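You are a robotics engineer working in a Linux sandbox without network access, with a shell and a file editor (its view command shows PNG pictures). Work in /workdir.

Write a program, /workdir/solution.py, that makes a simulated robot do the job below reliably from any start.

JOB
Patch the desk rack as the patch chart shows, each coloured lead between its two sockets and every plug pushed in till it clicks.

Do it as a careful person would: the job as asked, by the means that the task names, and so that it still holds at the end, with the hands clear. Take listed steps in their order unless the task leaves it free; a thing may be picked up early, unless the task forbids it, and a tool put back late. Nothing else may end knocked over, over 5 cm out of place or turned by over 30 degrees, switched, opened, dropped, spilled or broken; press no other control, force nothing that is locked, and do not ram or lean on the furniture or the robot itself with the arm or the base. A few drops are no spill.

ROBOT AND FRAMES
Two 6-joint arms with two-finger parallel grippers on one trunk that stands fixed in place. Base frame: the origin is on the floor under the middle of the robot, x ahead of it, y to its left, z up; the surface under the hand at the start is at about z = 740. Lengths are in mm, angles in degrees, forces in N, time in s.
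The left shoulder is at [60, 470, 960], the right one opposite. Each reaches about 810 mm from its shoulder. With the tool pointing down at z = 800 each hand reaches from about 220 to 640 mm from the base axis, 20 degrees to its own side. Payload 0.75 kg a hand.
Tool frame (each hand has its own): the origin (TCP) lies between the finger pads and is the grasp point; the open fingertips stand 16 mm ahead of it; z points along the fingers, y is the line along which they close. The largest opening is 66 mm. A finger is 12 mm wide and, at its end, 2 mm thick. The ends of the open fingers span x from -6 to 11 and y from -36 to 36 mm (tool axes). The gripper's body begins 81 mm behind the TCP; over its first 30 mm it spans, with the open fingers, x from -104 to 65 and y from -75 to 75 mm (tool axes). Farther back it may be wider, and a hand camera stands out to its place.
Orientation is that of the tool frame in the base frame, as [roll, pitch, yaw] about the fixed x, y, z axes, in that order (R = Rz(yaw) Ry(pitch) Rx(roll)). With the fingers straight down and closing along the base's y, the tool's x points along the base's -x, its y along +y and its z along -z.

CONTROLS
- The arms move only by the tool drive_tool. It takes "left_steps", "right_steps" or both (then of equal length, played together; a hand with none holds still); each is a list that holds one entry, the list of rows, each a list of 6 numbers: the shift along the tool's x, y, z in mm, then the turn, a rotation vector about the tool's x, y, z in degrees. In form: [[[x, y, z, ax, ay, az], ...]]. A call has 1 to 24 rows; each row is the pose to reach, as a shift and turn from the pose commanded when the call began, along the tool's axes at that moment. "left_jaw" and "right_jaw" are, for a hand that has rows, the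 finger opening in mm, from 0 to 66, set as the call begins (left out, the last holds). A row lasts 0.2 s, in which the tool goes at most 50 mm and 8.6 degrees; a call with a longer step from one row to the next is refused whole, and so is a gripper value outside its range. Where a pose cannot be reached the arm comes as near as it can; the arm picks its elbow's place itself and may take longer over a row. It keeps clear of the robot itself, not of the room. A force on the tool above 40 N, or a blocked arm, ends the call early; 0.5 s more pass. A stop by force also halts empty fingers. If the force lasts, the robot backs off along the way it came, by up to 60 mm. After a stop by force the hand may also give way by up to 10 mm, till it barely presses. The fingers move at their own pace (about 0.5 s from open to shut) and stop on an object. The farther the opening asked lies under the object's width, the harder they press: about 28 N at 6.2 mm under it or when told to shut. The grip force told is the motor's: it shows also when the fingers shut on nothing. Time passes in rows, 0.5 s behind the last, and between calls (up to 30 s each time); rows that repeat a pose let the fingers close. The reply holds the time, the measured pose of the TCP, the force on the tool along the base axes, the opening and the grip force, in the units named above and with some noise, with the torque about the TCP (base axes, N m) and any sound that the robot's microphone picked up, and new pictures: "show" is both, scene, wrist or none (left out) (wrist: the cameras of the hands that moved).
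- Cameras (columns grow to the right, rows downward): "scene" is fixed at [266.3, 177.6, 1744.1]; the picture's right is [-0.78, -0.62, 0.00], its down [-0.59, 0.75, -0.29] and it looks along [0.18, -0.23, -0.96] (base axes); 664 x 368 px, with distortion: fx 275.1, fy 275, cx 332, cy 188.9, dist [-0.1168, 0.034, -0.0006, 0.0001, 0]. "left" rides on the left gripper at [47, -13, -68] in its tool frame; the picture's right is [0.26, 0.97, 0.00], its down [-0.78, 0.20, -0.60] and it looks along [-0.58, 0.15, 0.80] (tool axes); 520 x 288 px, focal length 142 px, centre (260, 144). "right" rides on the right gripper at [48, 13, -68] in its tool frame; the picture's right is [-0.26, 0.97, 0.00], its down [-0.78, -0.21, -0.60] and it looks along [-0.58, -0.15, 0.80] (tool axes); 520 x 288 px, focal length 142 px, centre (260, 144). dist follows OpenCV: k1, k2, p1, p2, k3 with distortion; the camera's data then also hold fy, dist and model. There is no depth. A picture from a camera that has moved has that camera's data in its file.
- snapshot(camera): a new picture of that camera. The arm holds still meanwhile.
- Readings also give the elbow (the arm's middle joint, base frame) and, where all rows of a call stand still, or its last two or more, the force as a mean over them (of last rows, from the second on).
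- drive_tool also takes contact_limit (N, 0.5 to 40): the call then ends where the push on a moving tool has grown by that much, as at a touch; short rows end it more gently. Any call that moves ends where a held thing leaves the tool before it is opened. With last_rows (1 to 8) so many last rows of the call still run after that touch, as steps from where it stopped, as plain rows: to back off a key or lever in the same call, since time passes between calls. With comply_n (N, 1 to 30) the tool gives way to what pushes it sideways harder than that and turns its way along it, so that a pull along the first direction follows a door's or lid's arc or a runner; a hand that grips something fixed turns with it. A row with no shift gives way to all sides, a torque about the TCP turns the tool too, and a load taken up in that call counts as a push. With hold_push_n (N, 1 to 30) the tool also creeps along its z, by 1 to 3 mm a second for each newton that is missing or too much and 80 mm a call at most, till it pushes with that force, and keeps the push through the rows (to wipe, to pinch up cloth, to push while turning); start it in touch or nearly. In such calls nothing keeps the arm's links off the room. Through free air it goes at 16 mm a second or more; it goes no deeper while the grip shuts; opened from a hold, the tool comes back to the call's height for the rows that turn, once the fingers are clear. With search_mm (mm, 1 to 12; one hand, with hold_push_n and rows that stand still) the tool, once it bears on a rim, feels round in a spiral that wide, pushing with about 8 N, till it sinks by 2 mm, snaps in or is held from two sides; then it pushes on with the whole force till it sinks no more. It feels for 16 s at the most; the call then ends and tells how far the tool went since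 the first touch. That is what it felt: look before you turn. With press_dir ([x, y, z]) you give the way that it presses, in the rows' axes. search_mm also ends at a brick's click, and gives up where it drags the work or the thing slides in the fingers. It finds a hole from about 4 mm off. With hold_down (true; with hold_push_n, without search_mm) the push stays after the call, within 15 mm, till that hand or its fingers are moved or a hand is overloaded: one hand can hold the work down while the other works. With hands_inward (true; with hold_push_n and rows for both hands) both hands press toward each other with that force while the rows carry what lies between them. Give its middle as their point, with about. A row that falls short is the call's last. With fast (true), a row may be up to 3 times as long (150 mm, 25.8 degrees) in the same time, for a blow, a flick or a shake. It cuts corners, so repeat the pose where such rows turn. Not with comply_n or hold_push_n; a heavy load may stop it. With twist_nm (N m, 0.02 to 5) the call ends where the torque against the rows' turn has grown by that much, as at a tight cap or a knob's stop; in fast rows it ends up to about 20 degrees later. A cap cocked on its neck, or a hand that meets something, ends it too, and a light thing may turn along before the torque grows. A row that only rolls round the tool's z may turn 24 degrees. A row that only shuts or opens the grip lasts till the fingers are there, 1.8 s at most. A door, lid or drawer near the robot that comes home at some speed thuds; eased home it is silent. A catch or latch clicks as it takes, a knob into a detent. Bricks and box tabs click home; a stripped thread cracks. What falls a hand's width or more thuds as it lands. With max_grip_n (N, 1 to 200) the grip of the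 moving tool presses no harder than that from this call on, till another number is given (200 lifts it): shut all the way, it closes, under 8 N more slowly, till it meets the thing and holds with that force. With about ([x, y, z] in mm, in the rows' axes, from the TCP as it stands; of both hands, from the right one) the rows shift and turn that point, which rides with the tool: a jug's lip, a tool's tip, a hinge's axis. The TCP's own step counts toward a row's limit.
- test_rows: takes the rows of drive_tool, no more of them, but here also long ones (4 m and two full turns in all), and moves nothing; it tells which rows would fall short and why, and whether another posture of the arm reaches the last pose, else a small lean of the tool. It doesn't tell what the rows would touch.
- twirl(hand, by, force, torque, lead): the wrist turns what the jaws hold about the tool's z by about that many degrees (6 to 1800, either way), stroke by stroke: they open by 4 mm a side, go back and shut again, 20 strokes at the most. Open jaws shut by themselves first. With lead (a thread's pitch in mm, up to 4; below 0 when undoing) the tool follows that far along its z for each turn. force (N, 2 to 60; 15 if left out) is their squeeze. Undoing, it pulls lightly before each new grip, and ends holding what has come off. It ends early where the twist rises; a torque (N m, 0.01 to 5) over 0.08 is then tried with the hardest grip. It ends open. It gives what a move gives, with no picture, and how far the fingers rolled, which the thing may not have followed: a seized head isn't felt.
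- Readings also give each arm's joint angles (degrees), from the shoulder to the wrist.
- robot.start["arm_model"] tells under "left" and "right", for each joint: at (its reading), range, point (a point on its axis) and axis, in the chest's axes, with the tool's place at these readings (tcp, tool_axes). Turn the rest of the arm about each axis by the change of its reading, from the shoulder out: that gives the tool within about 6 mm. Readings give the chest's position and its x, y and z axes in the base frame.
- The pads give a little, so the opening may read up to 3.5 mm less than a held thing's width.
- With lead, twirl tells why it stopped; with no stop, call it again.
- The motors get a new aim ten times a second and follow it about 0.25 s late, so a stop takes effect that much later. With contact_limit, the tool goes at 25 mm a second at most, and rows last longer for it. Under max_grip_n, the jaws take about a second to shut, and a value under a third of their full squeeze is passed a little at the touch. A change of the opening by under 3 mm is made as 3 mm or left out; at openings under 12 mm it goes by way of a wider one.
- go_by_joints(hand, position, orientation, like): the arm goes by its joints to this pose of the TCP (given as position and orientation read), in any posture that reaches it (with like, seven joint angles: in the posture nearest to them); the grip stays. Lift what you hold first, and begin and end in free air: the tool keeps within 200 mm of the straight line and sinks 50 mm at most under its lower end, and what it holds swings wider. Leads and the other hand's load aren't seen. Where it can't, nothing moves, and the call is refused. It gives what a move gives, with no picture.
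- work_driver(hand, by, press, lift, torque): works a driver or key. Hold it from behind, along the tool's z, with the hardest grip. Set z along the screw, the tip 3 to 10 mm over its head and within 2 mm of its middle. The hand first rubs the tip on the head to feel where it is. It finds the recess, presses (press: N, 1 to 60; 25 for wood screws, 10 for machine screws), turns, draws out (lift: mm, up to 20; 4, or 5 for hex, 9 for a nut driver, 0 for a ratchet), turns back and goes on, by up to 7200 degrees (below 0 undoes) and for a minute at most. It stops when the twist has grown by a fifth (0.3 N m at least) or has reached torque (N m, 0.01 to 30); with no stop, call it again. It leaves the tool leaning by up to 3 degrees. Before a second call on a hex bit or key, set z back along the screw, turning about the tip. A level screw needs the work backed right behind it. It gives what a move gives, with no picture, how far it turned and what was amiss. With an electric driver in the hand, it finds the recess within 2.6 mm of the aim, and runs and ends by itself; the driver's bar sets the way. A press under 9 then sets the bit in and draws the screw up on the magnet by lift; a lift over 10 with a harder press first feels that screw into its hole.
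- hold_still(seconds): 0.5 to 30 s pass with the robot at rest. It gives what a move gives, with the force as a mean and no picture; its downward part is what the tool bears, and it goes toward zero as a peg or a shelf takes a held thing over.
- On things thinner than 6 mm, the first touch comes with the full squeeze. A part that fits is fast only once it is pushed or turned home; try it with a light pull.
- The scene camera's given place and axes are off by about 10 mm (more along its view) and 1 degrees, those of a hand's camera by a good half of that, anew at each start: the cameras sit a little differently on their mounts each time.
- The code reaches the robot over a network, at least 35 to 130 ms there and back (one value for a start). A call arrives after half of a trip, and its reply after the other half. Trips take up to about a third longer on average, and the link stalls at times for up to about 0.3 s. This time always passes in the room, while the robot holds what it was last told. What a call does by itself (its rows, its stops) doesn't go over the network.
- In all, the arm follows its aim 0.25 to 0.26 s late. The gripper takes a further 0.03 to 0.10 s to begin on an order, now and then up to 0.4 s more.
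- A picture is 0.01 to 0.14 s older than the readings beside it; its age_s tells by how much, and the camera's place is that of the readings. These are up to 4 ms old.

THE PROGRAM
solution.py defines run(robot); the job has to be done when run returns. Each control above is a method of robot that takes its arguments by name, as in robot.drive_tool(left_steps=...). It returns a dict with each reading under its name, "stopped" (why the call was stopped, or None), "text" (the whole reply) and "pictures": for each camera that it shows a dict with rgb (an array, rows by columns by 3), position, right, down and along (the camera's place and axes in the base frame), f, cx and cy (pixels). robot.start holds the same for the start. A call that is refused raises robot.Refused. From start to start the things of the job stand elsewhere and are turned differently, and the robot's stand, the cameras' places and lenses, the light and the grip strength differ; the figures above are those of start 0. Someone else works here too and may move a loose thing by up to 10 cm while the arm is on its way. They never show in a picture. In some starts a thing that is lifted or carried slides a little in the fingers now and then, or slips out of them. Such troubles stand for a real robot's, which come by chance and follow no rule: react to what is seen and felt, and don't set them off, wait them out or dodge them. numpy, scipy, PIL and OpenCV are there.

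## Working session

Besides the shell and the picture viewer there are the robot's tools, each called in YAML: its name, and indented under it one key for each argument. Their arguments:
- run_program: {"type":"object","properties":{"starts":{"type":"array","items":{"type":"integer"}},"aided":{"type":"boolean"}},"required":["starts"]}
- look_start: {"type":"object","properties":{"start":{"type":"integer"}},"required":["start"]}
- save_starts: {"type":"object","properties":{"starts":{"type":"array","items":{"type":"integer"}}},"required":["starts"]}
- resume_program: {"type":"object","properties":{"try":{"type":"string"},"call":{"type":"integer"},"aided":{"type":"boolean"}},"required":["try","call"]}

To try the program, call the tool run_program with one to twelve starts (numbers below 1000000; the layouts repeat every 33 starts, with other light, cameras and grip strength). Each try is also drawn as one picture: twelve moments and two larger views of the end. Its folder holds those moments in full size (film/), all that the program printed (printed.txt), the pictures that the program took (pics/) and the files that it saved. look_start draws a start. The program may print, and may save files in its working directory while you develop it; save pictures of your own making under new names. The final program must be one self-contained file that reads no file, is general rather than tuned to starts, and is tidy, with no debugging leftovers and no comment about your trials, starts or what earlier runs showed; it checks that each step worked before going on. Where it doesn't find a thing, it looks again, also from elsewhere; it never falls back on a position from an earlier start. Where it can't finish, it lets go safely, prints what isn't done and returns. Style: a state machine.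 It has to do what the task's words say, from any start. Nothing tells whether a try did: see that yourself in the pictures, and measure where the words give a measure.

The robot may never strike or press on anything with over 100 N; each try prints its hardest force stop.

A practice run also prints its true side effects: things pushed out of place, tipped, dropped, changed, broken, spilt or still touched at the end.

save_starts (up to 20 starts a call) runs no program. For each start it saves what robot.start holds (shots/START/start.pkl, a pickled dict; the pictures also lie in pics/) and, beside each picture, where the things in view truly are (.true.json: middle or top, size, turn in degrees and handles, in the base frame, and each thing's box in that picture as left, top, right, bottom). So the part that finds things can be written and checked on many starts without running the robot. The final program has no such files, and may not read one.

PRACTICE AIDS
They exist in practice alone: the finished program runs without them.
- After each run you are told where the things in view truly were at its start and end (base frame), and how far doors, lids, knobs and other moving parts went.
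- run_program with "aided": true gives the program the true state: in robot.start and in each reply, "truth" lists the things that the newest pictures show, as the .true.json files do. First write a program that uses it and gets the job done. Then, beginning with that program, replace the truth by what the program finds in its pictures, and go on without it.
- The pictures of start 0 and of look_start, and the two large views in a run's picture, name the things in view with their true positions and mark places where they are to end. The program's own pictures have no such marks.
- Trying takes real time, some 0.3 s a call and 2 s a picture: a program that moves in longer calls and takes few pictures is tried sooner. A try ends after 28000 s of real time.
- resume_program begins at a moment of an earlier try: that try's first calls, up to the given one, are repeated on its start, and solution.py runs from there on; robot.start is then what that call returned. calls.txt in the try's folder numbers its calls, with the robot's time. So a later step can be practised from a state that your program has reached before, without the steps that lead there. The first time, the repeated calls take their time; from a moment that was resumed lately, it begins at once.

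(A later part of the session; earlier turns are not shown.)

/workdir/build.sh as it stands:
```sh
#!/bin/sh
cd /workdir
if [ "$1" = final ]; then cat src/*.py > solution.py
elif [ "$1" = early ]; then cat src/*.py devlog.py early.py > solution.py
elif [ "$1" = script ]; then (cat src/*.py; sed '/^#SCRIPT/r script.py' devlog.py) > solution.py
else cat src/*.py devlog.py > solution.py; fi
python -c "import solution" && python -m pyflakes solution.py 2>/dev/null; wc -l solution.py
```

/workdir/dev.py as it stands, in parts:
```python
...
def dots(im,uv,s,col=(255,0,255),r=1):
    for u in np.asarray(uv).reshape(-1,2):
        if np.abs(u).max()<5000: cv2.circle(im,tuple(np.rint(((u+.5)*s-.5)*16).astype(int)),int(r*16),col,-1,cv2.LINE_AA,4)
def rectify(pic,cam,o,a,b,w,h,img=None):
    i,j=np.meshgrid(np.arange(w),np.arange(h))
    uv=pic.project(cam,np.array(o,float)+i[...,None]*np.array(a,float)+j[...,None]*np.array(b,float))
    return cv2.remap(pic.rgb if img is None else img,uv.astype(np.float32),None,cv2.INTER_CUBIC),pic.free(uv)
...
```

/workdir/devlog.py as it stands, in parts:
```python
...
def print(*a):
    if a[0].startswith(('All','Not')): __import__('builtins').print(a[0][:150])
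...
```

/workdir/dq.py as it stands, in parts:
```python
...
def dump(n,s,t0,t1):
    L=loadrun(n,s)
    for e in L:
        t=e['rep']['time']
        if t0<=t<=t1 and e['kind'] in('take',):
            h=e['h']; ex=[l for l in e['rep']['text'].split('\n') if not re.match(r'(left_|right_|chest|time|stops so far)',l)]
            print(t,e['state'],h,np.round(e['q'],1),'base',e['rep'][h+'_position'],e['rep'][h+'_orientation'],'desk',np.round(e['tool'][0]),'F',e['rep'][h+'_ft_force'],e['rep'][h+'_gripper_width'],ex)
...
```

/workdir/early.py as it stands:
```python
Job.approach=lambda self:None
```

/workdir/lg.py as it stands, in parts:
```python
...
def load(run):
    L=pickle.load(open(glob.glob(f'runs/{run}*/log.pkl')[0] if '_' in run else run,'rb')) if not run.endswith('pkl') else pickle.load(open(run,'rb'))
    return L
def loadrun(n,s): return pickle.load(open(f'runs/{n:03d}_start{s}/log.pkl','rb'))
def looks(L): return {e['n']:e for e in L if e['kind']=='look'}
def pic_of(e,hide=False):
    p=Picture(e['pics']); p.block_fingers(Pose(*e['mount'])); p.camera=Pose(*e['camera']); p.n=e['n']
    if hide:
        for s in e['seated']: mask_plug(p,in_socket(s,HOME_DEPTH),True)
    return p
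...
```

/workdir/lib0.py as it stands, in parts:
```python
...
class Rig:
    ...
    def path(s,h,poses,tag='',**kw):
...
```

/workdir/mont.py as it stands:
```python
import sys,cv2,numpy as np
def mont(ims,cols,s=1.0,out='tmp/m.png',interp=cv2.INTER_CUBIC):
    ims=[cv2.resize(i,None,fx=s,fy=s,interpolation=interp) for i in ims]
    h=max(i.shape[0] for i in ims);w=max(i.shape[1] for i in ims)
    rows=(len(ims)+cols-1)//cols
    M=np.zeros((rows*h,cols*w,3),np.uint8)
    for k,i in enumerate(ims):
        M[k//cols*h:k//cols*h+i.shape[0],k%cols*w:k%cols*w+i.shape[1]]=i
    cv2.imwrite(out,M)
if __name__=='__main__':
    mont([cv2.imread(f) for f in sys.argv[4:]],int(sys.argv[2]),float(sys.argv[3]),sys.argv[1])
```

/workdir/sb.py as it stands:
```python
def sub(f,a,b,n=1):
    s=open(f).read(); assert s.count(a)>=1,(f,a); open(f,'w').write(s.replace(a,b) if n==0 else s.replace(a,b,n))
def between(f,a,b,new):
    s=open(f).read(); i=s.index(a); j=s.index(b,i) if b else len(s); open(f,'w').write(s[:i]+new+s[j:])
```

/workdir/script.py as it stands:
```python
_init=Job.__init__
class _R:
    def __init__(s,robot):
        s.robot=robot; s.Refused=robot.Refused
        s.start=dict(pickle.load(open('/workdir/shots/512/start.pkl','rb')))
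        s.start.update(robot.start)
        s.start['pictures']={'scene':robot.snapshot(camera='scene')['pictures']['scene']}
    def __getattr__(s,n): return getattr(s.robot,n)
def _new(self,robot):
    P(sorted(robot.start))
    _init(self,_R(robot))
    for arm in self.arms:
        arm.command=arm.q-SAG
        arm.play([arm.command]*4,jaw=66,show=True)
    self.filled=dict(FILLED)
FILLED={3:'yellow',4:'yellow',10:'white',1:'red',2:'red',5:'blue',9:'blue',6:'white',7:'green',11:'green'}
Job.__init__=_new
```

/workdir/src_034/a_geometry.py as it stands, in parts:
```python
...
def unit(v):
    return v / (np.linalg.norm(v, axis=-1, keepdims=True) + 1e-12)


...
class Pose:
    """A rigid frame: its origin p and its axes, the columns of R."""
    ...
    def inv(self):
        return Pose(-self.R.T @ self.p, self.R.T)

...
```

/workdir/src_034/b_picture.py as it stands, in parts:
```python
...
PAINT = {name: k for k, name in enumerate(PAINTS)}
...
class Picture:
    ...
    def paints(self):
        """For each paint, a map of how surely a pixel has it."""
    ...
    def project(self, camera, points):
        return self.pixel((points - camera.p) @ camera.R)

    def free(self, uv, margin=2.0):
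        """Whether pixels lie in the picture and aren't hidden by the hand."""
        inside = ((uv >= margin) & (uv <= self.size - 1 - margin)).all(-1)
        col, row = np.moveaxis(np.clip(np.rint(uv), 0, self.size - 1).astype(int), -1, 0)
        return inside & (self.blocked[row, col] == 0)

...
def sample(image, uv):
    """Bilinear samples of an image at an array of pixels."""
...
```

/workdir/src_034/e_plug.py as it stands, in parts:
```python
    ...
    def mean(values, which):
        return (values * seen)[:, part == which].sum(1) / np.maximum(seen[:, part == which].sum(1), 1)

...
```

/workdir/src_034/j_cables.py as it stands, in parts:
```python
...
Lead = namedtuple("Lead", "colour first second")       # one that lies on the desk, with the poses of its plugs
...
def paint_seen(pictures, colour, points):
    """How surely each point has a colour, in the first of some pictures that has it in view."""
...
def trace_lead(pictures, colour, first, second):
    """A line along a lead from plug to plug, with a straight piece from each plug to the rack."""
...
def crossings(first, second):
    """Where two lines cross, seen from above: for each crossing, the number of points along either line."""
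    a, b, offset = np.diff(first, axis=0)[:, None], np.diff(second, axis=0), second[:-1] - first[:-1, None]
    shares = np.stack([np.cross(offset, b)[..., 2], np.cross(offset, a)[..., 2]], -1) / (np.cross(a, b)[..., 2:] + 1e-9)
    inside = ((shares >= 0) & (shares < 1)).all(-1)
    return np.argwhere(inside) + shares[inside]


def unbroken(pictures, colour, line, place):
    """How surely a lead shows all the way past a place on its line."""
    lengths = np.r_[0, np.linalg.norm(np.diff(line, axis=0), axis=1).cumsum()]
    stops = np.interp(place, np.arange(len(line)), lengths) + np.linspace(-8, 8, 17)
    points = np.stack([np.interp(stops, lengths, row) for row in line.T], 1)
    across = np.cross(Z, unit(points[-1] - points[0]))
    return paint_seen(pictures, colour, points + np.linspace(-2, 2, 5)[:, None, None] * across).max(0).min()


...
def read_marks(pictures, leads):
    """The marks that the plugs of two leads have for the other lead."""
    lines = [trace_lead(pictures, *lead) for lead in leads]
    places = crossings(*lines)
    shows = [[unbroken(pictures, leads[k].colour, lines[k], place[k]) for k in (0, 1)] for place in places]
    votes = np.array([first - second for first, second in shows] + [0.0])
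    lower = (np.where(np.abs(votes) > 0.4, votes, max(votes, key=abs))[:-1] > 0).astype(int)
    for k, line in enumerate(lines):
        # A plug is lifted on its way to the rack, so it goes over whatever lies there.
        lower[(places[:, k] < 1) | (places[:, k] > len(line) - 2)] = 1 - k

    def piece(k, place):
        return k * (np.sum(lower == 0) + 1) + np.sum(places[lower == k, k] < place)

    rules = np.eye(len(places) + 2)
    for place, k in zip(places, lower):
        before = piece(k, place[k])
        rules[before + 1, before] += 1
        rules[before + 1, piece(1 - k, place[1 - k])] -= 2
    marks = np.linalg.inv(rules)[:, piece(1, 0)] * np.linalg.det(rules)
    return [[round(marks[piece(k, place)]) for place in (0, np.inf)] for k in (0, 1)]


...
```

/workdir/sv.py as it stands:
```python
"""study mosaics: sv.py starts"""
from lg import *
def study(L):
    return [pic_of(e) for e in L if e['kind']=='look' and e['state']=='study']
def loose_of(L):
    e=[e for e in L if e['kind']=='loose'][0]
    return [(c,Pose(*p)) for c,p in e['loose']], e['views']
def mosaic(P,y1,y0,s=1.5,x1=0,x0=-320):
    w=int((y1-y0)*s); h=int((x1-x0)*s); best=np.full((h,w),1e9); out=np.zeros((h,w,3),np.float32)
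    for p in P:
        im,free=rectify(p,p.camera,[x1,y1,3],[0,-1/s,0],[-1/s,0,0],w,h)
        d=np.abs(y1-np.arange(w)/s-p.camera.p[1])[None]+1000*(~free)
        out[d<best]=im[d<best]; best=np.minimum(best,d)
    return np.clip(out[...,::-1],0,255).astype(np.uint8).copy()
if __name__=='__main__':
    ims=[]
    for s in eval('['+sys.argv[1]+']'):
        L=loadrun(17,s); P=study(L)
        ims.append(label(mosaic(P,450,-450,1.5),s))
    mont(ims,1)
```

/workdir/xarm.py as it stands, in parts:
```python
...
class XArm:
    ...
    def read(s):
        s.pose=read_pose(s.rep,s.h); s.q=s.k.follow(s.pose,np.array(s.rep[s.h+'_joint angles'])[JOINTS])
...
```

```bash
cd /workdir && cat > cx1.py <<'EOF'
"""sample the paints round each cached crossing"""
from rm1 import *
R=pickle.load(open('tmp/cx.pkl','rb'))
def band(line,place,reach=24,wide=7):
    lengths = np.r_[0, np.linalg.norm(np.diff(line, axis=0), axis=1).cumsum()]
    stops = np.interp(place, np.arange(len(line)), lengths) + np.arange(-reach,reach+1)
    points = np.stack([np.interp(stops, lengths, row) for row in line.T], 1)
    across = np.cross(Z, np.gradient(points,axis=0)); across/=np.linalg.norm(across,axis=1)[:,None]+1e-9
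    return points + np.arange(-wide,wide+1)[:, None, None] * across
key=None
for r in R:
    if key!=(r['run'],r['s']):
        key=(r['run'],r['s']); K=looks(loadrun(*key)); PC={n:pic_of(K[n]) for n in r['order']}
    pics=[PC[n] for n in r['order']]
    for p,c in zip(pics,r['cams']): p.camera=Pose(*c)
    r['places']=crossings(*r['lines']); r['old']=[]; r['val']=[]
    for place in r['places']:
        r['old'].append([unbroken(pics,r['pair'][k],r['lines'][k],place[k]) for k in (0,1)])
        V=np.zeros((len(pics),2,2,15,49),np.float16)
        for i,p in enumerate(pics):
            for k in (0,1):
                uv=p.project(p.camera,band(r['lines'][k],place[k])); f=p.free(uv,0)
                for j in (0,1): V[i,k,j]=np.where(f,sample(p.paints[PAINT[r['pair'][(k+j)%2]]],uv),np.nan)
        r['val'].append(V)
pickle.dump(R,open('tmp/cx1.pkl','wb'))
EOF
time python cx1.py; cat > cx2.py <<'EOF'
from dev import *
R=pickle.load(open('tmp/cx1.pkl','rb'))
def wind(r,votes,thr):
    places,lines=r['places'],r['lines']
    votes=np.array(list(votes)+[0.0])
    lower = (np.where(np.abs(votes) > thr, votes, max(votes, key=abs))[:-1] > 0).astype(int)
    for k, line in enumerate(lines):
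        lower[(places[:, k] < 1) | (places[:, k] > len(line) - 2)] = 1 - k
    def piece(k, place): return k * (np.sum(lower == 0) + 1) + np.sum(places[lower == k, k] < place)
    rules = np.eye(len(places) + 2)
    for place, k in zip(places, lower):
        before = piece(k, place[k]); rules[before + 1, before] += 1; rules[before + 1, piece(1 - k, place[1 - k])] -= 2
    marks = np.linalg.inv(rules)[:, piece(1, 0)] * np.linalg.det(rules)
    m=[round(marks[piece(k, place)]) for place in (0, np.inf) for k in (0, 1)]
    return max(m)-min(m)
G=defaultdict(list)
for r in R:
    r['w']=wind(r,[a-b for a,b in r['old']],0.4); G[r['s']%33,r['pair']].append(r)
TRUE={g:Counter(r['w'] for r in rs).most_common(1)[0][0] for g,rs in G.items()}
if __name__=='__main__':
    for g,rs in sorted(G.items()):
        print(g[0],g[1][0][0]+g[1][1][0],dict(Counter(r['w'] for r in rs)),'n',dict(Counter(len(r['places']) for r in rs)),[(r['run'],r['s'],r['k'],np.round([a-b for a,b in r['old']],2).tolist()) for r in rs if r['w']!=TRUE[g]])
EOF
python cx2.py
```

```text
1 yr {3: 9} n {2: 9} []
2 wb {1: 3} n {2: 3} []
2 yr {1: 3} n {2: 3} []
3 rw {1: 3} n {0: 3} []
3 yr {1: 3} n {2: 3} []
4 wb {1: 15} n {0: 15} []
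4 yr {3: 15} n {2: 15} []
5 bg {1: 6} n {0: 6} []
5 yr {1: 6} n {2: 6} []
6 yr {3: 9} n {2: 9} []
8 wb {1: 15} n {2: 15} []
8 yr {3: 15} n {2: 15} []
9 rw {1: 6} n {2: 6} []
10 bg {1: 3} n {0: 3} []
10 rw {1: 3} n {2: 3} []
11 bg {1: 9} n {4: 9} []
13 bg {3: 18} n {2: 18} []
14 wb {1: 9} n {0: 5, 2: 4} []
15 bg {1: 27} n {0: 27} []
15 rw {3: 24, 1: 3} n {2: 27} [(36, 5163, 0, [1.0, -0.27]), (36, 5163, 1, [1.0, -0.31]), (36, 5163, 2, [1.0, -0.38])]
16 wb {1: 3} n {2: 3} []
16 yr {3: 3} n {2: 3} []
17 wb {1: 12} n {4: 12} []
18 rw {1: 3} n {2: 3} []
18 yr {1: 3} n {0: 3} []
19 bg {1: 12} n {2: 12} []
19 wb {1: 12} n {2: 12} []
19 yr {1: 12} n {2: 12} []
20 wb {1: 3} n {2: 3} []
21 bg {3: 6} n {2: 6} []
21 yr {1: 6} n {0: 6} []
22 bg {3: 9} n {2: 9} []
24 yr {1: 6} n {2: 6} []
25 bg {1: 12} n {4: 12} []
25 yr {3: 12} n {2: 12} []
26 bg {1: 6} n {2: 6} []
26 rw {1: 6} n {2: 6} []
27 rw {1: 18} n {2: 18} []
27 wb {3: 18} n {2: 18} []
28 bg {3: 3, 1: 3} n {2: 6} [(22, 61, 0, [0.01, -1.0]), (22, 61, 1, [0.01, -1.0]), (22, 61, 2, [0.01, -1.0])]
29 rw {1: 6} n {2: 6} []
30 rw {3: 18} n {2: 18} []
31 wb {1: 9} n {2: 9} []
32 bg {1: 3} n {2: 3} []
32 yr {1: 3} n {4: 3} []
real	1m22.004s
user	1m19.815s
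sys	0m2.355s
```

```bash
cd /workdir && cat > cx3.py <<'EOF'
from cx2 import *
import warnings; warnings.simplefilter('ignore')
def first_seen(V):
    out=np.full(V.shape[1:],np.nan,np.float32)
    for v in V: out=np.where(np.isnan(out),v,out)
    return out
def v_cover(V):
    v=first_seen(V)[:,:,5:10,16:33]
    own,oth=np.nan_to_num(v[:,0],nan=.3),np.nan_to_num(v[:,1],nan=.3)
    u=((own+.02)/(own+oth+.04)).max(1).min(1)
    return u[0]-u[1]
def v_gap(V):
    v=np.nan_to_num(first_seen(V)[:,0,5:10],nan=.3).max(1)
    m=v[:,16:33].min(1); vis=np.median(v,1)
    u=m/np.maximum(vis,.3)
    return u[0]-u[1]
def v_diff(V):
    v=np.nan_to_num(first_seen(V)[:,:,5:10,16:33],nan=.3)
    u=(v[:,0]-v[:,1]).max(1).min(1)/2
    return u[0]-u[1]
for r in R:
  if r['k']==0:
    for i,(o,V) in enumerate(zip(r['old'],r['val'])):
        if abs(o[0]-o[1])<.6: print(r['s']%33,r['pair'],r['run'],r['s'],i,r['places'][i].round(0),np.round(o,2),np.round([v_cover(V),v_gap(V),v_diff(V)],2))
print([(r['run'],r['s'],np.round(r['old'],2).tolist()) for r in G[28,('blue','green')] if r['k']==0])
EOF
python cx3.py; python rm1.py 22 61 blue green
```

```text
5 ('yellow', 'red') 19 5 0 [21. 19.] [0.   0.59] [-0.95 -0.66 -0.83]
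28 ('blue', 'green') 22 61 0 [30. 31.] [0.01 0.  ] [0.12 0.02 0.01]
24 ('yellow', 'red') 23 57 1 [51. 34.] [0. 0.] [0.27 0.   0.49]
32 ('yellow', 'red') 24 98 0 [1. 5.] [0. 0.] [0.48 0.   0.5 ]
22 ('blue', 'green') 25 88 0 [27. 24.] [0.  0.6] [-0.95 -0.62 -0.8 ]
15 ('red', 'white') 36 5130 1 [21. 22.] [0.   0.56] [-0.94 -0.62 -0.72]
15 ('red', 'white') 36 5163 1 [22. 28.] [0.   0.27] [-0.91 -0.31 -0.57]
[(19, 28, [[0.0, 1.0], [1.0, 0.0]]), (22, 61, [[0.01, 0.0], [0.0, 1.0]])]
[[30.32 31.09]
 [40.05 40.46]] [(np.float64(0.01), np.float64(0.0)), (np.float64(0.0), np.float64(1.0))] [[0, 0], [1, 1]]
[20, 21, 19, 22, 18, 17, 16, 15]
[[30.32 20.91]
 [40.05 11.54]] [(np.float64(0.01), np.float64(0.0)), (np.float64(0.0), np.float64(1.0))] [[0, 0], [1, 1]]
[20, 21, 19, 22, 18, 17, 16, 15]
```

View /workdir/tmp/m.png

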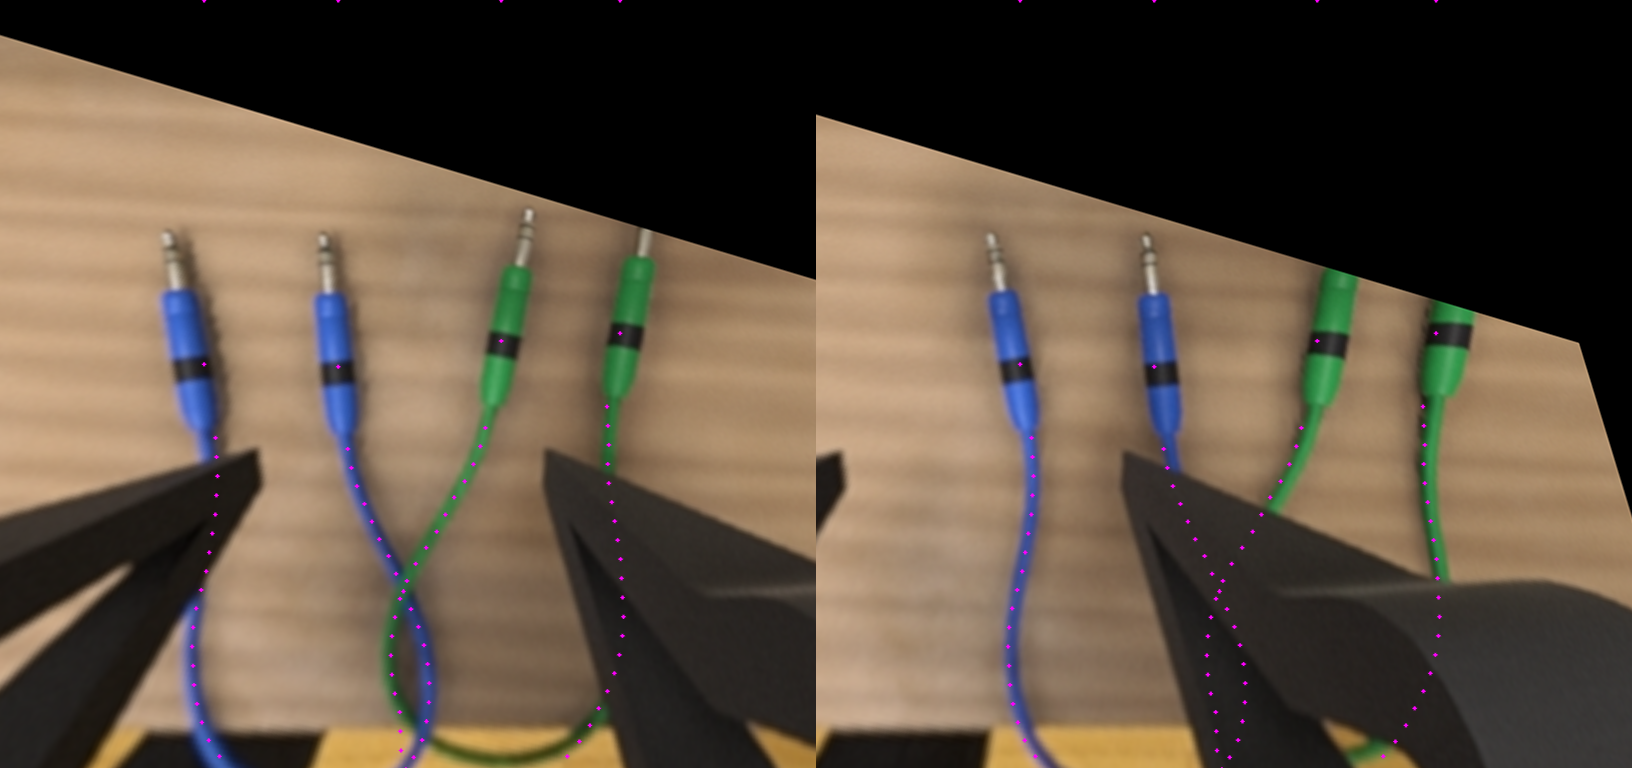

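```bash
cd /workdir && cat > cx4.py <<'EOF'
from rm1 import *
R=pickle.load(open('tmp/cx1.pkl','rb'))
def show(run,s,pair,k=0,idx=(0,1)):
    r=[r for r in R if (r['run'],r['s'],r['k'])==(run,s,k) and set(r['pair'])==set(pair)][0]
    K=looks(loadrun(run,s)); ims=[]; S=2.0; c=np.mean([l[len(l)//2] for l in r['lines']],0)
    for i in idx:
        p=pic_of(K[r['order'][i]]); p.camera=Pose(*r['cams'][i])
        g=np.stack(np.meshgrid(c[0]+150-np.arange(220*S)/S,c[1]+130-np.arange(260*S)/S,[3.],indexing='ij'),-1)[:,:,0]
        uv=p.project(p.camera,g); rgb=np.stack([sample(np.ascontiguousarray(p.rgb[...,j]),uv) for j in (2,1,0)],-1)
        pa=np.stack([sample(p.paints[PAINT[r['pair'][0]]],uv),sample(p.paints[PAINT[r['pair'][1]]],uv),0.4*~p.free(uv,0)],-1)*255
        for im in (rgb,pa):
            im=np.clip(im,0,255).astype(np.uint8).copy()
            for l in r['lines']: dots(im,np.c_[(c[1]+130-l[:,1])*S,(c[0]+150-l[:,0])*S],1,r=1.2)
            ims.append(im)
    return ims
if __name__=='__main__':
    mont(show(22,61,('blue','green'))+show(23,57,('yellow','red'),idx=(0,))+show(24,98,('yellow','red'),idx=(0,)),4)
EOF
python cx4.py
```

```text
(no output)
```

View /workdir/tmp/m.png

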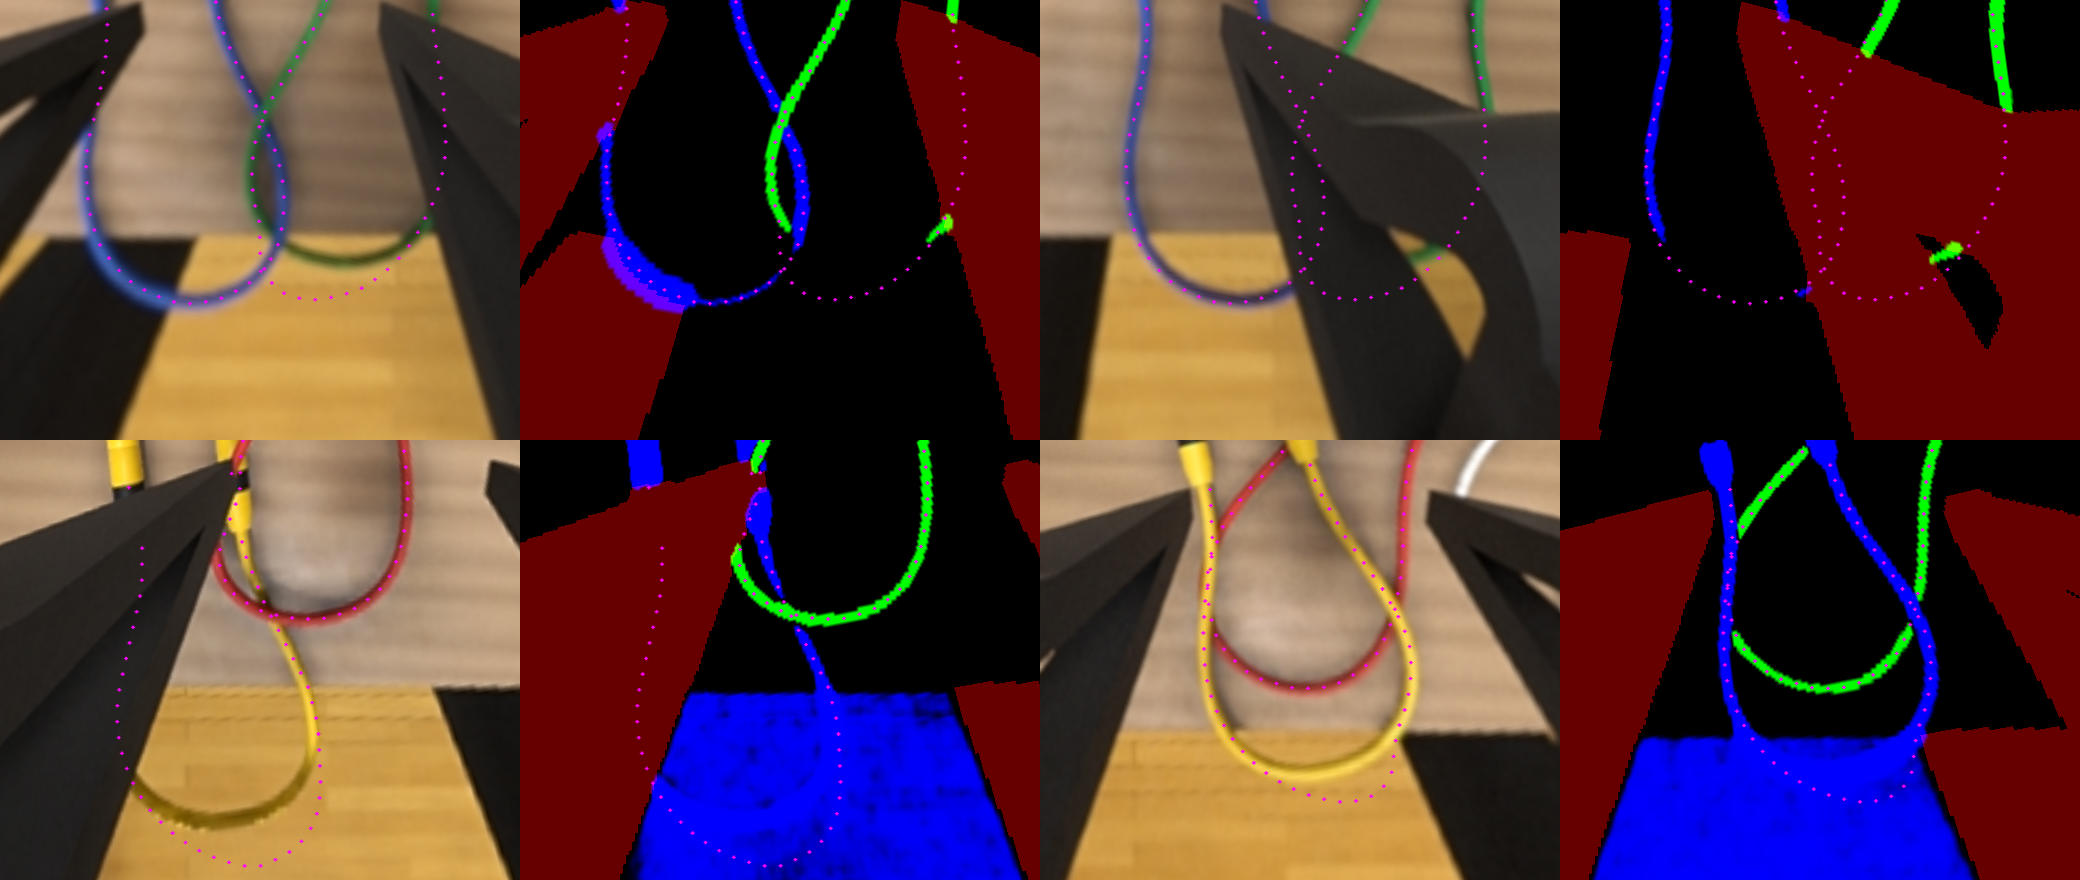

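```bash
cd /workdir && cat runs/022_start61/printed.txt; grep -cE "FAIL" runs/022_start61/dev.txt; grep -E "FAIL|plan" runs/022_start61/dev.txt | cut -c1-150 | head -30; grep -n "paint_seen\|trace_cable\|unbroken" src/*.py | cut -c1-170; sed -n 45,59p src/b_picture.py; grep -n "def sample" -A10 src/*.py | cut -d- -f3-
```

```text
All leads are patched.
2
  plan [] 20.0 y282~416 y234~366 r167>1 r118>2 w-9~-55 w43>6 b-184>9 b-126>5 w-9~-105 g-300>11 g-250>7 w-9>10 y234>3 y282>4
  plan [] 17.4 y236~366 r167>1 r117>2 w-9~-55 w42>6 b-187>9 b-127>5 w-9~-105 g-300>11 g-250>7 w-9>10 y236>3 y414>4
  plan [] 15.1 r167>1 r117>2 w-9~-55 w43>6 b-186>9 b-126>5 w-9~-105 g-299>11 g-250>7 w-9>10 y366>3 y421>4
  plan [] 15.5 r134>2 w-9~-55 w43>6 b-186>9 b-126>5 w-9~-105 g-301>11 g-253>7 w-9>10 y365>3 y421>4
  plan [] 14.7 w-9~-55 w43>6 b-186>9 b-125>5 w-9~-105 g-300>11 g-250>7 w-9>10 y366>3 y421>4
  plan [] 12.3 w36>6 b-185>9 b-125>5 w-56~-105 g-299>11 g-253>7 w-56>10 y365>3 y421>4
  plan [] 12.5 b-125>5 b-184>9 y366>3 y421>4 w-67~-105 g-300>11 g-252>7 w-67>10
  plan [] 13.3 y365>3 y421>4 g-259>11 w-67~-105 g-205>7 b-175>9 w-67>10
  FAIL lift ended early: stopped in row 8 (left hand): the held thing left the tool; the commanded pose is now the measured one
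  plan [] 12.7 y365>3 y421>4 g-259>11 w-68~-105 g-205>7 b-176>9 w-68>10
  plan [] 13.3 y346>4 g-258>11 w-68~-105 g-205>7 b-175>9 w-68>10
  plan [] 8.3 g-259>11 w-69~-105 g-205>7 b-176>9 w-69>10
  plan [] 9.2 w-70~-105 g-213>7 b-193>9 w-70>10
  plan [] 7.4 g-213>7 b-192>9 w-102>10
  plan [] 6.1 g-199>7 b-170>9 w-107>10
  FAIL it doesn't go in
  plan [bw=2] 6.9 g-203~-231 b-49>9 g-203>7 w-109>10
  plan [bw=2] 5.0 b-51>9 g-231>7 w-107>10
  plan [] 2.5 g-230>7 w-105>10
  plan [bg=2 gw=2] 2.3 w-106>10
src/j_cables.py:23:def paint_seen(pictures, colour, points):
src/j_cables.py:34:def trace_cable(pictures, colour, plug, steps, goal=None):
src/j_cables.py:46:        scores = (scores[:, None] - 2.5 * bends ** 2).ravel() + paint_seen(pictures, colour, across).mean(0)
src/j_cables.py:60:        line = trace_cable(pictures, colour, start, 50, stop(-70 * X))
src/j_cables.py:62:    line = max(lines, key=lambda line: paint_seen(pictures, colour, line).sum())
src/j_cables.py:75:def unbroken(pictures, colour, line, place):
src/j_cables.py:81:    return paint_seen(pictures, colour, points + np.linspace(-2, 2, 5)[:, None, None] * across).max(0).min()
src/j_cables.py:99:    shows = [[unbroken(pictures, leads[k].colour, lines[k], place[k]) for k in (0, 1)] for place in places]
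src/j_grips.py:180:    points = trace_cable([picture], colour, plug, 17)
src/j_grips.py:181:    shows = paint_seen([picture], colour, points)
    def _balanced(self):
        """The picture with the desk's wood brought to its standard colour."""
        pixels = self.rgb[::3, ::3].reshape(-1, 3) + 1.0
        ratio = np.log(pixels[:, ::2] / pixels[:, 1:2])
        lit = pixels[:, 1] > 70
        middle = np.log(WOOD[::2] / WOOD[1])
        for reach in (0.13, 0.08, 0.06):
            wood = lit & (np.abs(ratio - middle).max(1) < reach)
            if wood.mean() < 0.02:
                return self.rgb
            middle = np.median(ratio[wood], 0)
        green = np.percentile(pixels[wood, 1], 60)
        return self.rgb * (WOOD / (green * np.exp([middle[0], 0.0, middle[1]]))).astype(np.float32)

    @property
src/b_picture.py:109:def sample(image, uv):
    """Bilinear samples of an image at an array of pixels."""
    flat = np.asarray(uv, np.float32).reshape(-1, 2)
    count = len(flat)
    flat = np.concatenate([flat, np.zeros((-count % 1024, 2), np.float32)]).reshape(-1, 1024, 2)
    values = cv2.remap(image, flat, None, cv2.INTER_LINEAR, borderMode=cv2.BORDER_REPLICATE)
    return values.reshape(-1, *image.shape[2:])[:count].reshape(*uv.shape[:-1], *image.shape[2:])


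def find_edges(picture, uv, normal, reach, ridge, group, breadth=1.0, known=None):
    """Search along each normal for a step in colour or, where ridge is set, a dark line.
```

```bash
cd /workdir && sed -n 176,196p src/j_grips.py; cat > cx5.py <<'EOF'
from rm1 import *
import rm1,dev,rp,lg
from cx2 import wind,TRUE
R=pickle.load(open('tmp/cx1.pkl','rb'))
TRUE[28,('blue','green')]=3
mix,power=float(sys.argv[1]),float(sys.argv[2])
_ps=dev.paint_seen
def ps(pictures, colour, points):
    values = np.full(points.shape[:-1], np.nan)
    for picture in pictures:
        unseen = np.isnan(values)
        if unseen.any():
            uv = picture.project(picture.camera, points[unseen])
            sure=sample(picture.paints[PAINT[colour]], uv)
            values[unseen] = np.where(picture.free(uv, 0), (1-mix)*sure+mix*sure**power, np.nan)
    return np.nan_to_num(values, nan=0.3)
dev.paint_seen=ps
key=None; out=[]; only=eval(sys.argv[3]); ks=eval(sys.argv[4])
for r in R:
    if r['k'] not in ks or (only and r['s'] not in only): continue
    if key!=(r['run'],r['s']):
        key=(r['run'],r['s']); L=loadrun(*key); K=looks(L); PC={n:pic_of(K[n]) for n in r['order']}
        loose=[(c,Pose(*p)) for c,p in [e for e in L if e['kind']=='loose'][0]['loose']]
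    pics=[PC[n] for n in r['order']]
    for p,c in zip(pics,r['cams']): p.camera=Pose(*c)
    leads=[Lead(c,*[p for cc,p in loose if cc==c]) for c in r['pair']]
    lines=[trace_lead(pics,*l) for l in leads]; pl=crossings(*lines)
    sh=np.array([[unbroken(pics,r['pair'][k],lines[k],p[k]) for k in (0,1)] for p in pl]).reshape(-1,2)
    r['lines'],r['places']=lines,pl; w=wind(r,sh[:,0]-sh[:,1],0.4); t=TRUE[r['s']%33,r['pair']]
    weak=len(pl) and np.abs(sh[:,0]-sh[:,1]).min()<.65
    if w!=t or weak or only: print('BAD' if w!=t else 'ok ',r['s']%33,r['pair'],key,r['k'],w,sh.round(2).tolist(),flush=True)
    out.append(w==t)
print(sum(out),len(out))
EOF
export OMP_NUM_THREADS=1 OPENBLAS_NUM_THREADS=1
for a in "0.5 0.1" "0.5 0.05" "0.7 0.1" "0.7 0.05"; do echo $a; python cx5.py $a "(61,5163)" "(0,1,2)" | grep -v "15 ('blue"; done
```

```text
def cable_grip(arm, picture, colour, plug, filled, snags):
    """The tool's pose for taking a plug's cable at a free place, or None."""
    points = trace_cable([picture], colour, plug, 17)
    shows = paint_seen([picture], colour, points)
    best = HOPELESS / 4, None
    for k in range(2, len(points) - 2):
        place = on_desk(points[k], bearing(points[k - 1] - points[k + 1]))
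        if shows[k - 1:k + 2].mean() > 0.7 and place.p[0] > DESK_FRONT + 55:
            obstruction = hindrance([picture], place, (colour, points), set(filled.values()), snags)
            for grip in grips_at(arm, place, 0.0, obstruction, filled):
                cost = 0.3 * grip.cost + grip.obstruction + k / 8
                best = min(best, (cost, place @ grip.pose), key=lambda entry: entry[0])
    return best[1]


def way_out(arm, picture, tool, colour, plug, filled):
    """The pull on a cable after which its plug, trailing behind, lies freest."""
    middle = plug(-50 * X)
    distance = np.linalg.norm(tool.p - middle)
0.5 0.1
BAD 28 ('blue', 'green') (22, 61) 0 1 [[0.33, 0.0], [0.01, 1.0]]
BAD 28 ('blue', 'green') (22, 61) 1 1 [[0.38, 0.0], [0.0, 1.0]]
BAD 28 ('blue', 'green') (22, 61) 2 1 [[0.33, 0.0], [0.0, 1.0]]
ok  15 ('red', 'white') (36, 5163) 0 3 [[1.0, 0.0], [0.0, 0.56]]
ok  15 ('red', 'white') (36, 5163) 1 3 [[1.0, 0.0], [0.0, 0.58]]
ok  15 ('red', 'white') (36, 5163) 2 3 [[1.0, 0.0], [0.0, 0.55]]
6 9
0.5 0.05
ok  28 ('blue', 'green') (22, 61) 0 3 [[0.44, 0.0], [0.06, 1.0]]
ok  28 ('blue', 'green') (22, 61) 1 3 [[0.44, 0.0], [0.02, 1.0]]
ok  28 ('blue', 'green') (22, 61) 2 3 [[0.42, 0.01], [0.03, 1.0]]
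ok  15 ('red', 'white') (36, 5163) 0 3 [[1.0, 0.02], [0.0, 0.59]]
ok  15 ('red', 'white') (36, 5163) 1 3 [[1.0, 0.02], [0.0, 0.61]]
ok  15 ('red', 'white') (36, 5163) 2 3 [[1.0, 0.02], [0.0, 0.6]]
9 9
0.7 0.1
ok  28 ('blue', 'green') (22, 61) 0 3 [[0.45, 0.0], [0.01, 1.0]]
ok  28 ('blue', 'green') (22, 61) 1 3 [[0.46, 0.0], [0.0, 1.0]]
ok  28 ('blue', 'green') (22, 61) 2 3 [[0.49, 0.0], [0.0, 1.0]]
ok  15 ('red', 'white') (36, 5163) 0 3 [[1.0, 0.0], [0.0, 0.69]]
ok  15 ('red', 'white') (36, 5163) 1 3 [[1.0, 0.0], [0.0, 0.7]]
ok  15 ('red', 'white') (36, 5163) 2 3 [[1.0, 0.0], [0.0, 0.69]]
9 9
0.7 0.05
ok  28 ('blue', 'green') (22, 61) 0 3 [[0.71, 0.01], [0.04, 1.0]]
ok  28 ('blue', 'green') (22, 61) 1 3 [[0.7, 0.01], [0.04, 1.0]]
ok  28 ('blue', 'green') (22, 61) 2 3 [[0.57, 0.01], [0.04, 1.0]]
ok  15 ('red', 'white') (36, 5163) 0 3 [[1.0, 0.0], [0.0, 0.73]]
ok  15 ('red', 'white') (36, 5163) 1 3 [[1.0, 0.03], [0.0, 0.74]]
ok  15 ('red', 'white') (36, 5163) 2 3 [[1.0, 0.02], [0.0, 0.73]]
9 9
```

```bash
cd /workdir && export OMP_NUM_THREADS=1 OPENBLAS_NUM_THREADS=1; time python cx5.py 0.7 0.05 "()" "(0,1)"
```

```text
ok  8 ('white', 'blue') (18, 8) 0 1 [[0.29, 1.0], [0.43, 1.0]]
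ok  8 ('white', 'blue') (18, 8) 1 1 [[0.32, 1.0], [0.43, 1.0]]
ok  19 ('white', 'blue') (19, 19) 0 1 [[0.93, 0.6], [1.0, 0.2]]
ok  19 ('white', 'blue') (19, 19) 1 1 [[0.97, 0.38], [0.99, 0.2]]
ok  8 ('white', 'blue') (22, 41) 0 1 [[0.41, 1.0], [0.45, 1.0]]
ok  8 ('white', 'blue') (22, 41) 1 1 [[0.48, 1.0], [0.34, 1.0]]
ok  24 ('yellow', 'red') (23, 57) 0 1 [[0.0, 1.0], [0.05, 0.05]]
ok  24 ('yellow', 'red') (23, 57) 1 1 [[0.0, 1.0], [0.06, 0.03]]
ok  2 ('yellow', 'red') (24, 68) 1 1 [[1.0, 0.0], [0.59, 0.0]]
ok  32 ('yellow', 'red') (24, 98) 0 1 [[0.56, 0.0], [1.0, 0.0]]
BAD 19 ('yellow', 'red') (25, 85) 1 3 [[0.21, 0.0], [0.03, 1.0]]
ok  8 ('white', 'blue') (27, 1130) 0 1 [[0.42, 1.0], [0.15, 1.0]]
ok  8 ('white', 'blue') (27, 1130) 1 1 [[0.54, 1.0], [0.15, 1.0]]
ok  14 ('white', 'blue') (33, 1697) 0 1 [[0.32, 1.0], [0.44, 1.0]]
ok  27 ('white', 'blue') (36, 5010) 0 3 [[0.38, 1.0], [0.99, 0.19]]
ok  27 ('white', 'blue') (36, 5010) 1 3 [[0.44, 1.0], [0.99, 0.19]]
273 274
real	3m54.412s
user	3m50.093s
sys	0m2.994s
```

```bash
cd /workdir && cat > tmp/fix.py <<'EOF'
import sys; sys.path.insert(0,'/workdir')
from sb import *
f='src/j_cables.py'
sub(f,'''def paint_seen(pictures, colour, points):
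    """How surely each point has a colour, in the first of some pictures that has it in view."""''','''def paint_seen(pictures, colour, points, lenience=0.0):
    """How surely each point has a colour, in the first of some pictures that has it in view.

    With lenience, a colour that shade or blur has spoilt counts in part."""''')
sub(f,'np.nan_to_num(values, nan=0.3)','np.nan_to_num(values + lenience * (values ** 0.05 - values), nan=0.3)')
sub(f,'paint_seen(pictures, colour, across).mean(0)','paint_seen(pictures, colour, across, 0.7).mean(0)')
sub(f,'paint_seen(pictures, colour, line).sum()','paint_seen(pictures, colour, line, 0.7).sum()')
sub(f,'''def unbroken(pictures, colour, line, place):
    """How surely a lead shows all the way past a place on its line."""''','''def unbroken(pictures, colours, line, place):
    """How surely the first of two colours shows, rather than the second, all the way past a place on a line."""''')
sub(f,'''    across = np.cross(Z, unit(points[-1] - points[0]))
    return paint_seen(pictures, colour, points + np.linspace(-2, 2, 5)[:, None, None] * across).max(0).min()
''','''    strip = points + np.linspace(-2, 2, 5)[:, None, None] * np.cross(Z, unit(points[-1] - points[0]))
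    own, other = (paint_seen(pictures, colour, strip) + 0.02 for colour in colours)
    return (own / (own + other)).max(0).min()
''')
sub(f,'''    shows = [[unbroken(pictures, leads[k].colour, lines[k], place[k]) for k in (0, 1)] for place in places]
''','''    colours = [lead.colour for lead in leads]
    shows = [[unbroken(pictures, colours[::1 - 2 * k], lines[k], place[k]) for k in (0, 1)] for place in places]
''')
s=open('cx5.py').read()
i=s.index('mix,power'); j=s.index('key=None')
s=s[:i]+s[j:]
s=s.replace("argv[3]","argv[1]").replace("argv[4]","argv[2]").replace("unbroken(pics,r['pair'][k],","unbroken(pics,r['pair'][::1-2*k],").replace("sh.round(2).tolist(),flush","sh.round(2).tolist(),pl.round(0).tolist(),flush")
s=s.replace("print(sum(out)","pickle.dump(R,open('tmp/cx5.pkl','wb'))\nprint(sum(out)")
open('cx5.py','w').write(s)
EOF
python tmp/fix.py; export OMP_NUM_THREADS=1 OPENBLAS_NUM_THREADS=1; time python cx5.py "()" "(0,1,2)"
```

```text
ok  19 ('white', 'blue') (19, 19) 0 1 [[0.98, 0.62], [0.98, 0.02]] [[18.0, 40.0], [23.0, 35.0]]
ok  19 ('white', 'blue') (19, 19) 2 1 [[0.97, 0.47], [0.98, 0.02]] [[17.0, 40.0], [23.0, 35.0]]
ok  28 ('blue', 'green') (22, 61) 2 3 [[0.62, 0.02], [0.02, 0.98]] [[31.0, 28.0], [39.0, 36.0]]
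ok  24 ('yellow', 'red') (23, 57) 0 1 [[0.02, 0.98], [0.1, 0.5]] [[46.0, 26.0], [52.0, 36.0]]
ok  24 ('yellow', 'red') (23, 57) 1 1 [[0.02, 0.98], [0.5, 0.5]] [[46.0, 26.0], [52.0, 35.0]]
ok  2 ('yellow', 'red') (24, 68) 1 1 [[0.98, 0.02], [0.5, 0.02]] [[39.0, 24.0], [47.0, 33.0]]
ok  32 ('yellow', 'red') (24, 98) 0 1 [[0.61, 0.02], [0.98, 0.02]] [[1.0, 5.0], [13.0, 35.0]]
ok  32 ('yellow', 'red') (24, 98) 2 1 [[0.5, 0.02], [0.98, 0.02], [0.98, 0.02], [0.98, 0.02]] [[1.0, 5.0], [12.0, 36.0], [42.0, 20.0], [46.0, 15.0]]
BAD 19 ('yellow', 'red') (25, 85) 1 3 [[0.07, 0.02], [0.02, 0.98]] [[49.0, 25.0], [51.0, 37.0]]
410 411
real	5m15.621s
user	5m11.876s
sys	0m2.982s
```

```bash
cd /workdir && cat > tmp/v.py <<'EOF'
import sys; sys.path.insert(0,'/workdir')
import cx4,pickle
from cx4 import *
R5=pickle.load(open('tmp/cx5.pkl','rb'))
for nm,RR in(('old',R),('new',R5)):
  for r in RR:
    if (r['run'],r['s'])==(25,85) and 'red' in r['pair']: print(nm,r['k'],[len(l) for l in r['lines']],r['places'].round(1).tolist(),np.round(r['old'],2).tolist())
cx4.R=R5
r=[r for r in R5 if (r['run'],r['s'])==(25,85) and 'red' in r['pair']]
K=looks(loadrun(25,85)); ims=[]
for q in r[:2]:
  for i in (0,1):
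    p=pic_of(K[q['order'][i]]); p.camera=Pose(*q['cams'][i]); S=1.8; yc=q['lines'][0][:,1].mean()
    im,fr=rectify(p,p.camera,[0,yc+120,3],[0,-1/S,0],[-1/S,0,0],int(260*S),int(320*S))
    im=np.clip(im[...,::-1],0,255).astype(np.uint8).copy()
    for l in q['lines']: dots(im,np.c_[(yc+120-l[:,1])*S,-l[:,0]*S],1,r=1.5)
    ims.append(im)
mont(ims,4)
EOF
python tmp/v.py
```

```text
old 0 [53, 49] [[48.3, 24.0], [51.2, 37.7]] [[1.0, 0.0], [0.0, 1.0]]
old 1 [53, 49] [[48.5, 24.8], [51.2, 38.0]] [[1.0, 0.0], [0.0, 1.0]]
old 2 [53, 49] [[47.5, 24.1], [51.2, 37.5]] [[1.0, 0.0], [0.0, 1.0]]
new 0 [54, 49] [[48.5, 24.0], [52.2, 37.7]] [[1.0, 0.0], [0.0, 1.0]]
new 1 [53, 48] [[48.9, 24.5], [51.2, 36.7]] [[1.0, 0.0], [0.0, 1.0]]
new 2 [54, 49] [[48.1, 24.2], [52.2, 37.8]] [[1.0, 0.0], [0.0, 1.0]]
```

View /workdir/tmp/m.png

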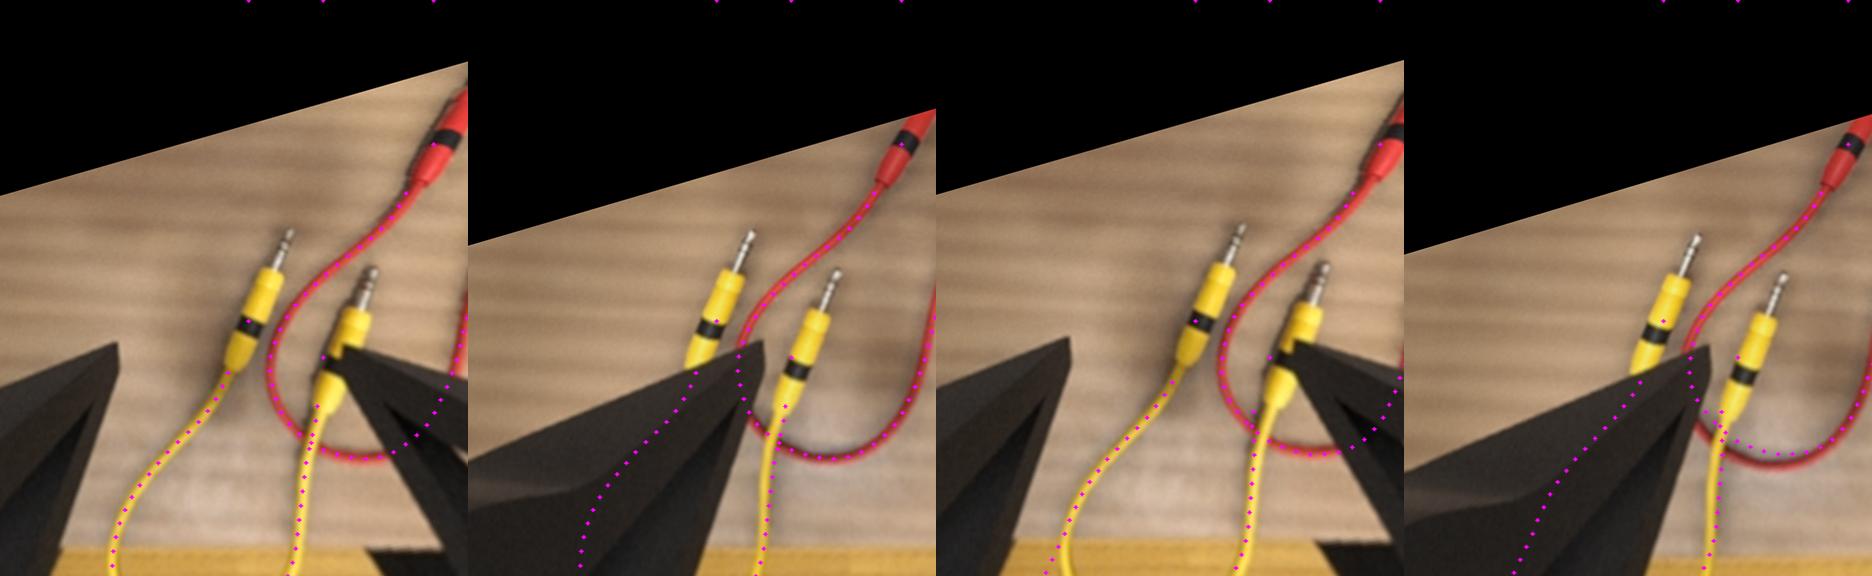

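```bash
cd /workdir && cat > tmp/fix.py <<'EOF'
import sys; sys.path.insert(0,'/workdir')
from sb import *
f='src/j_cables.py'
sub(f,'''    votes = np.array([first - second for first, second in shows] + [0.0])
    lower = (np.where(np.abs(votes) > 0.4, votes, max(votes, key=abs))[:-1] > 0).astype(int)
''','''    votes = np.array([first - second for first, second in shows])
''')
sub(f,'''len(line) - 2)] = 1 - k
''','''len(line) - 2)] = 1 - 2 * k
    lower = (np.where(np.abs(votes) > 0.4, votes, max(votes, key=abs, default=0)) > 0).astype(int)
''')
sub(f,"        lower[(places[:, k] < 1)","        votes[(places[:, k] < 1)")
EOF
python tmp/fix.py; grep -n "def read_marks" -A26 src/j_cables.py | cut -d- -f2-; cat > cx6.py <<'EOF'
from rm1 import *
import dev
from cx2 import TRUE
TRUE[28,('blue','green')]=3
R=pickle.load(open('tmp/cx5.pkl','rb')); key=None; out=[]
for r in R:
    if key!=(r['run'],r['s']):
        key=(r['run'],r['s']); K=looks(loadrun(*key)); PC={n:pic_of(K[n]) for n in r['order']}
    pics=[PC[n] for n in r['order']]
    for p,c in zip(pics,r['cams']): p.camera=Pose(*c)
    dev.trace_lead=lambda pics,c,a,b:r['lines'][r['pair'].index(c)]
    m=np.ravel(dev.read_marks(pics,[Lead(c,None,None) for c in r['pair']]))
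    out.append(np.ptp(m)==TRUE[r['s']%33,r['pair']])
    if not out[-1]: print('BAD',key,r['k'],r['pair'],m)
print(sum(out),len(out))
EOF
python cx6.py
```

```text
98:def read_marks(pictures, leads):
    """The marks that the plugs of two leads have for the other lead."""
    lines = [trace_lead(pictures, *lead) for lead in leads]
    places = crossings(*lines)
    colours = [lead.colour for lead in leads]
    shows = [[unbroken(pictures, colours[::1 - 2 * k], lines[k], place[k]) for k in (0, 1)] for place in places]
    votes = np.array([first - second for first, second in shows])
    for k, line in enumerate(lines):
        # A plug is lifted on its way to the rack, so it goes over whatever lies there.
        votes[(places[:, k] < 1) | (places[:, k] > len(line) - 2)] = 1 - 2 * k
    lower = (np.where(np.abs(votes) > 0.4, votes, max(votes, key=abs, default=0)) > 0).astype(int)

    def piece(k, place):
        return k * (np.sum(lower == 0) + 1) + np.sum(places[lower == k, k] < place)

    rules = np.eye(len(places) + 2)
    for place, k in zip(places, lower):
        before = piece(k, place[k])
        rules[before + 1, before] += 1
        rules[before + 1, piece(1 - k, place[1 - k])] -= 2
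    marks = np.linalg.inv(rules)[:, piece(1, 0)] * np.linalg.det(rules)
    return [[round(marks[piece(k, place)]) for place in (0, np.inf)] for k in (0, 1)]


def winding(ends, first, second):
    marks = [end.marks[second if end.colour == first else first] for end in ends if end.colour in (first, second)]
    return max(marks) - min(marks)
411 411
```

```bash
cd /workdir && ./build.sh final && awk 'length>120' solution.py | wc -l && grep -c "open(\|pickle\|truth\|dev.txt" solution.py; diff solution_034.py solution.py | grep -c '^[<>]'; cp solution.py solution_037.py
```

```text
2473 solution.py
0
0
30
```

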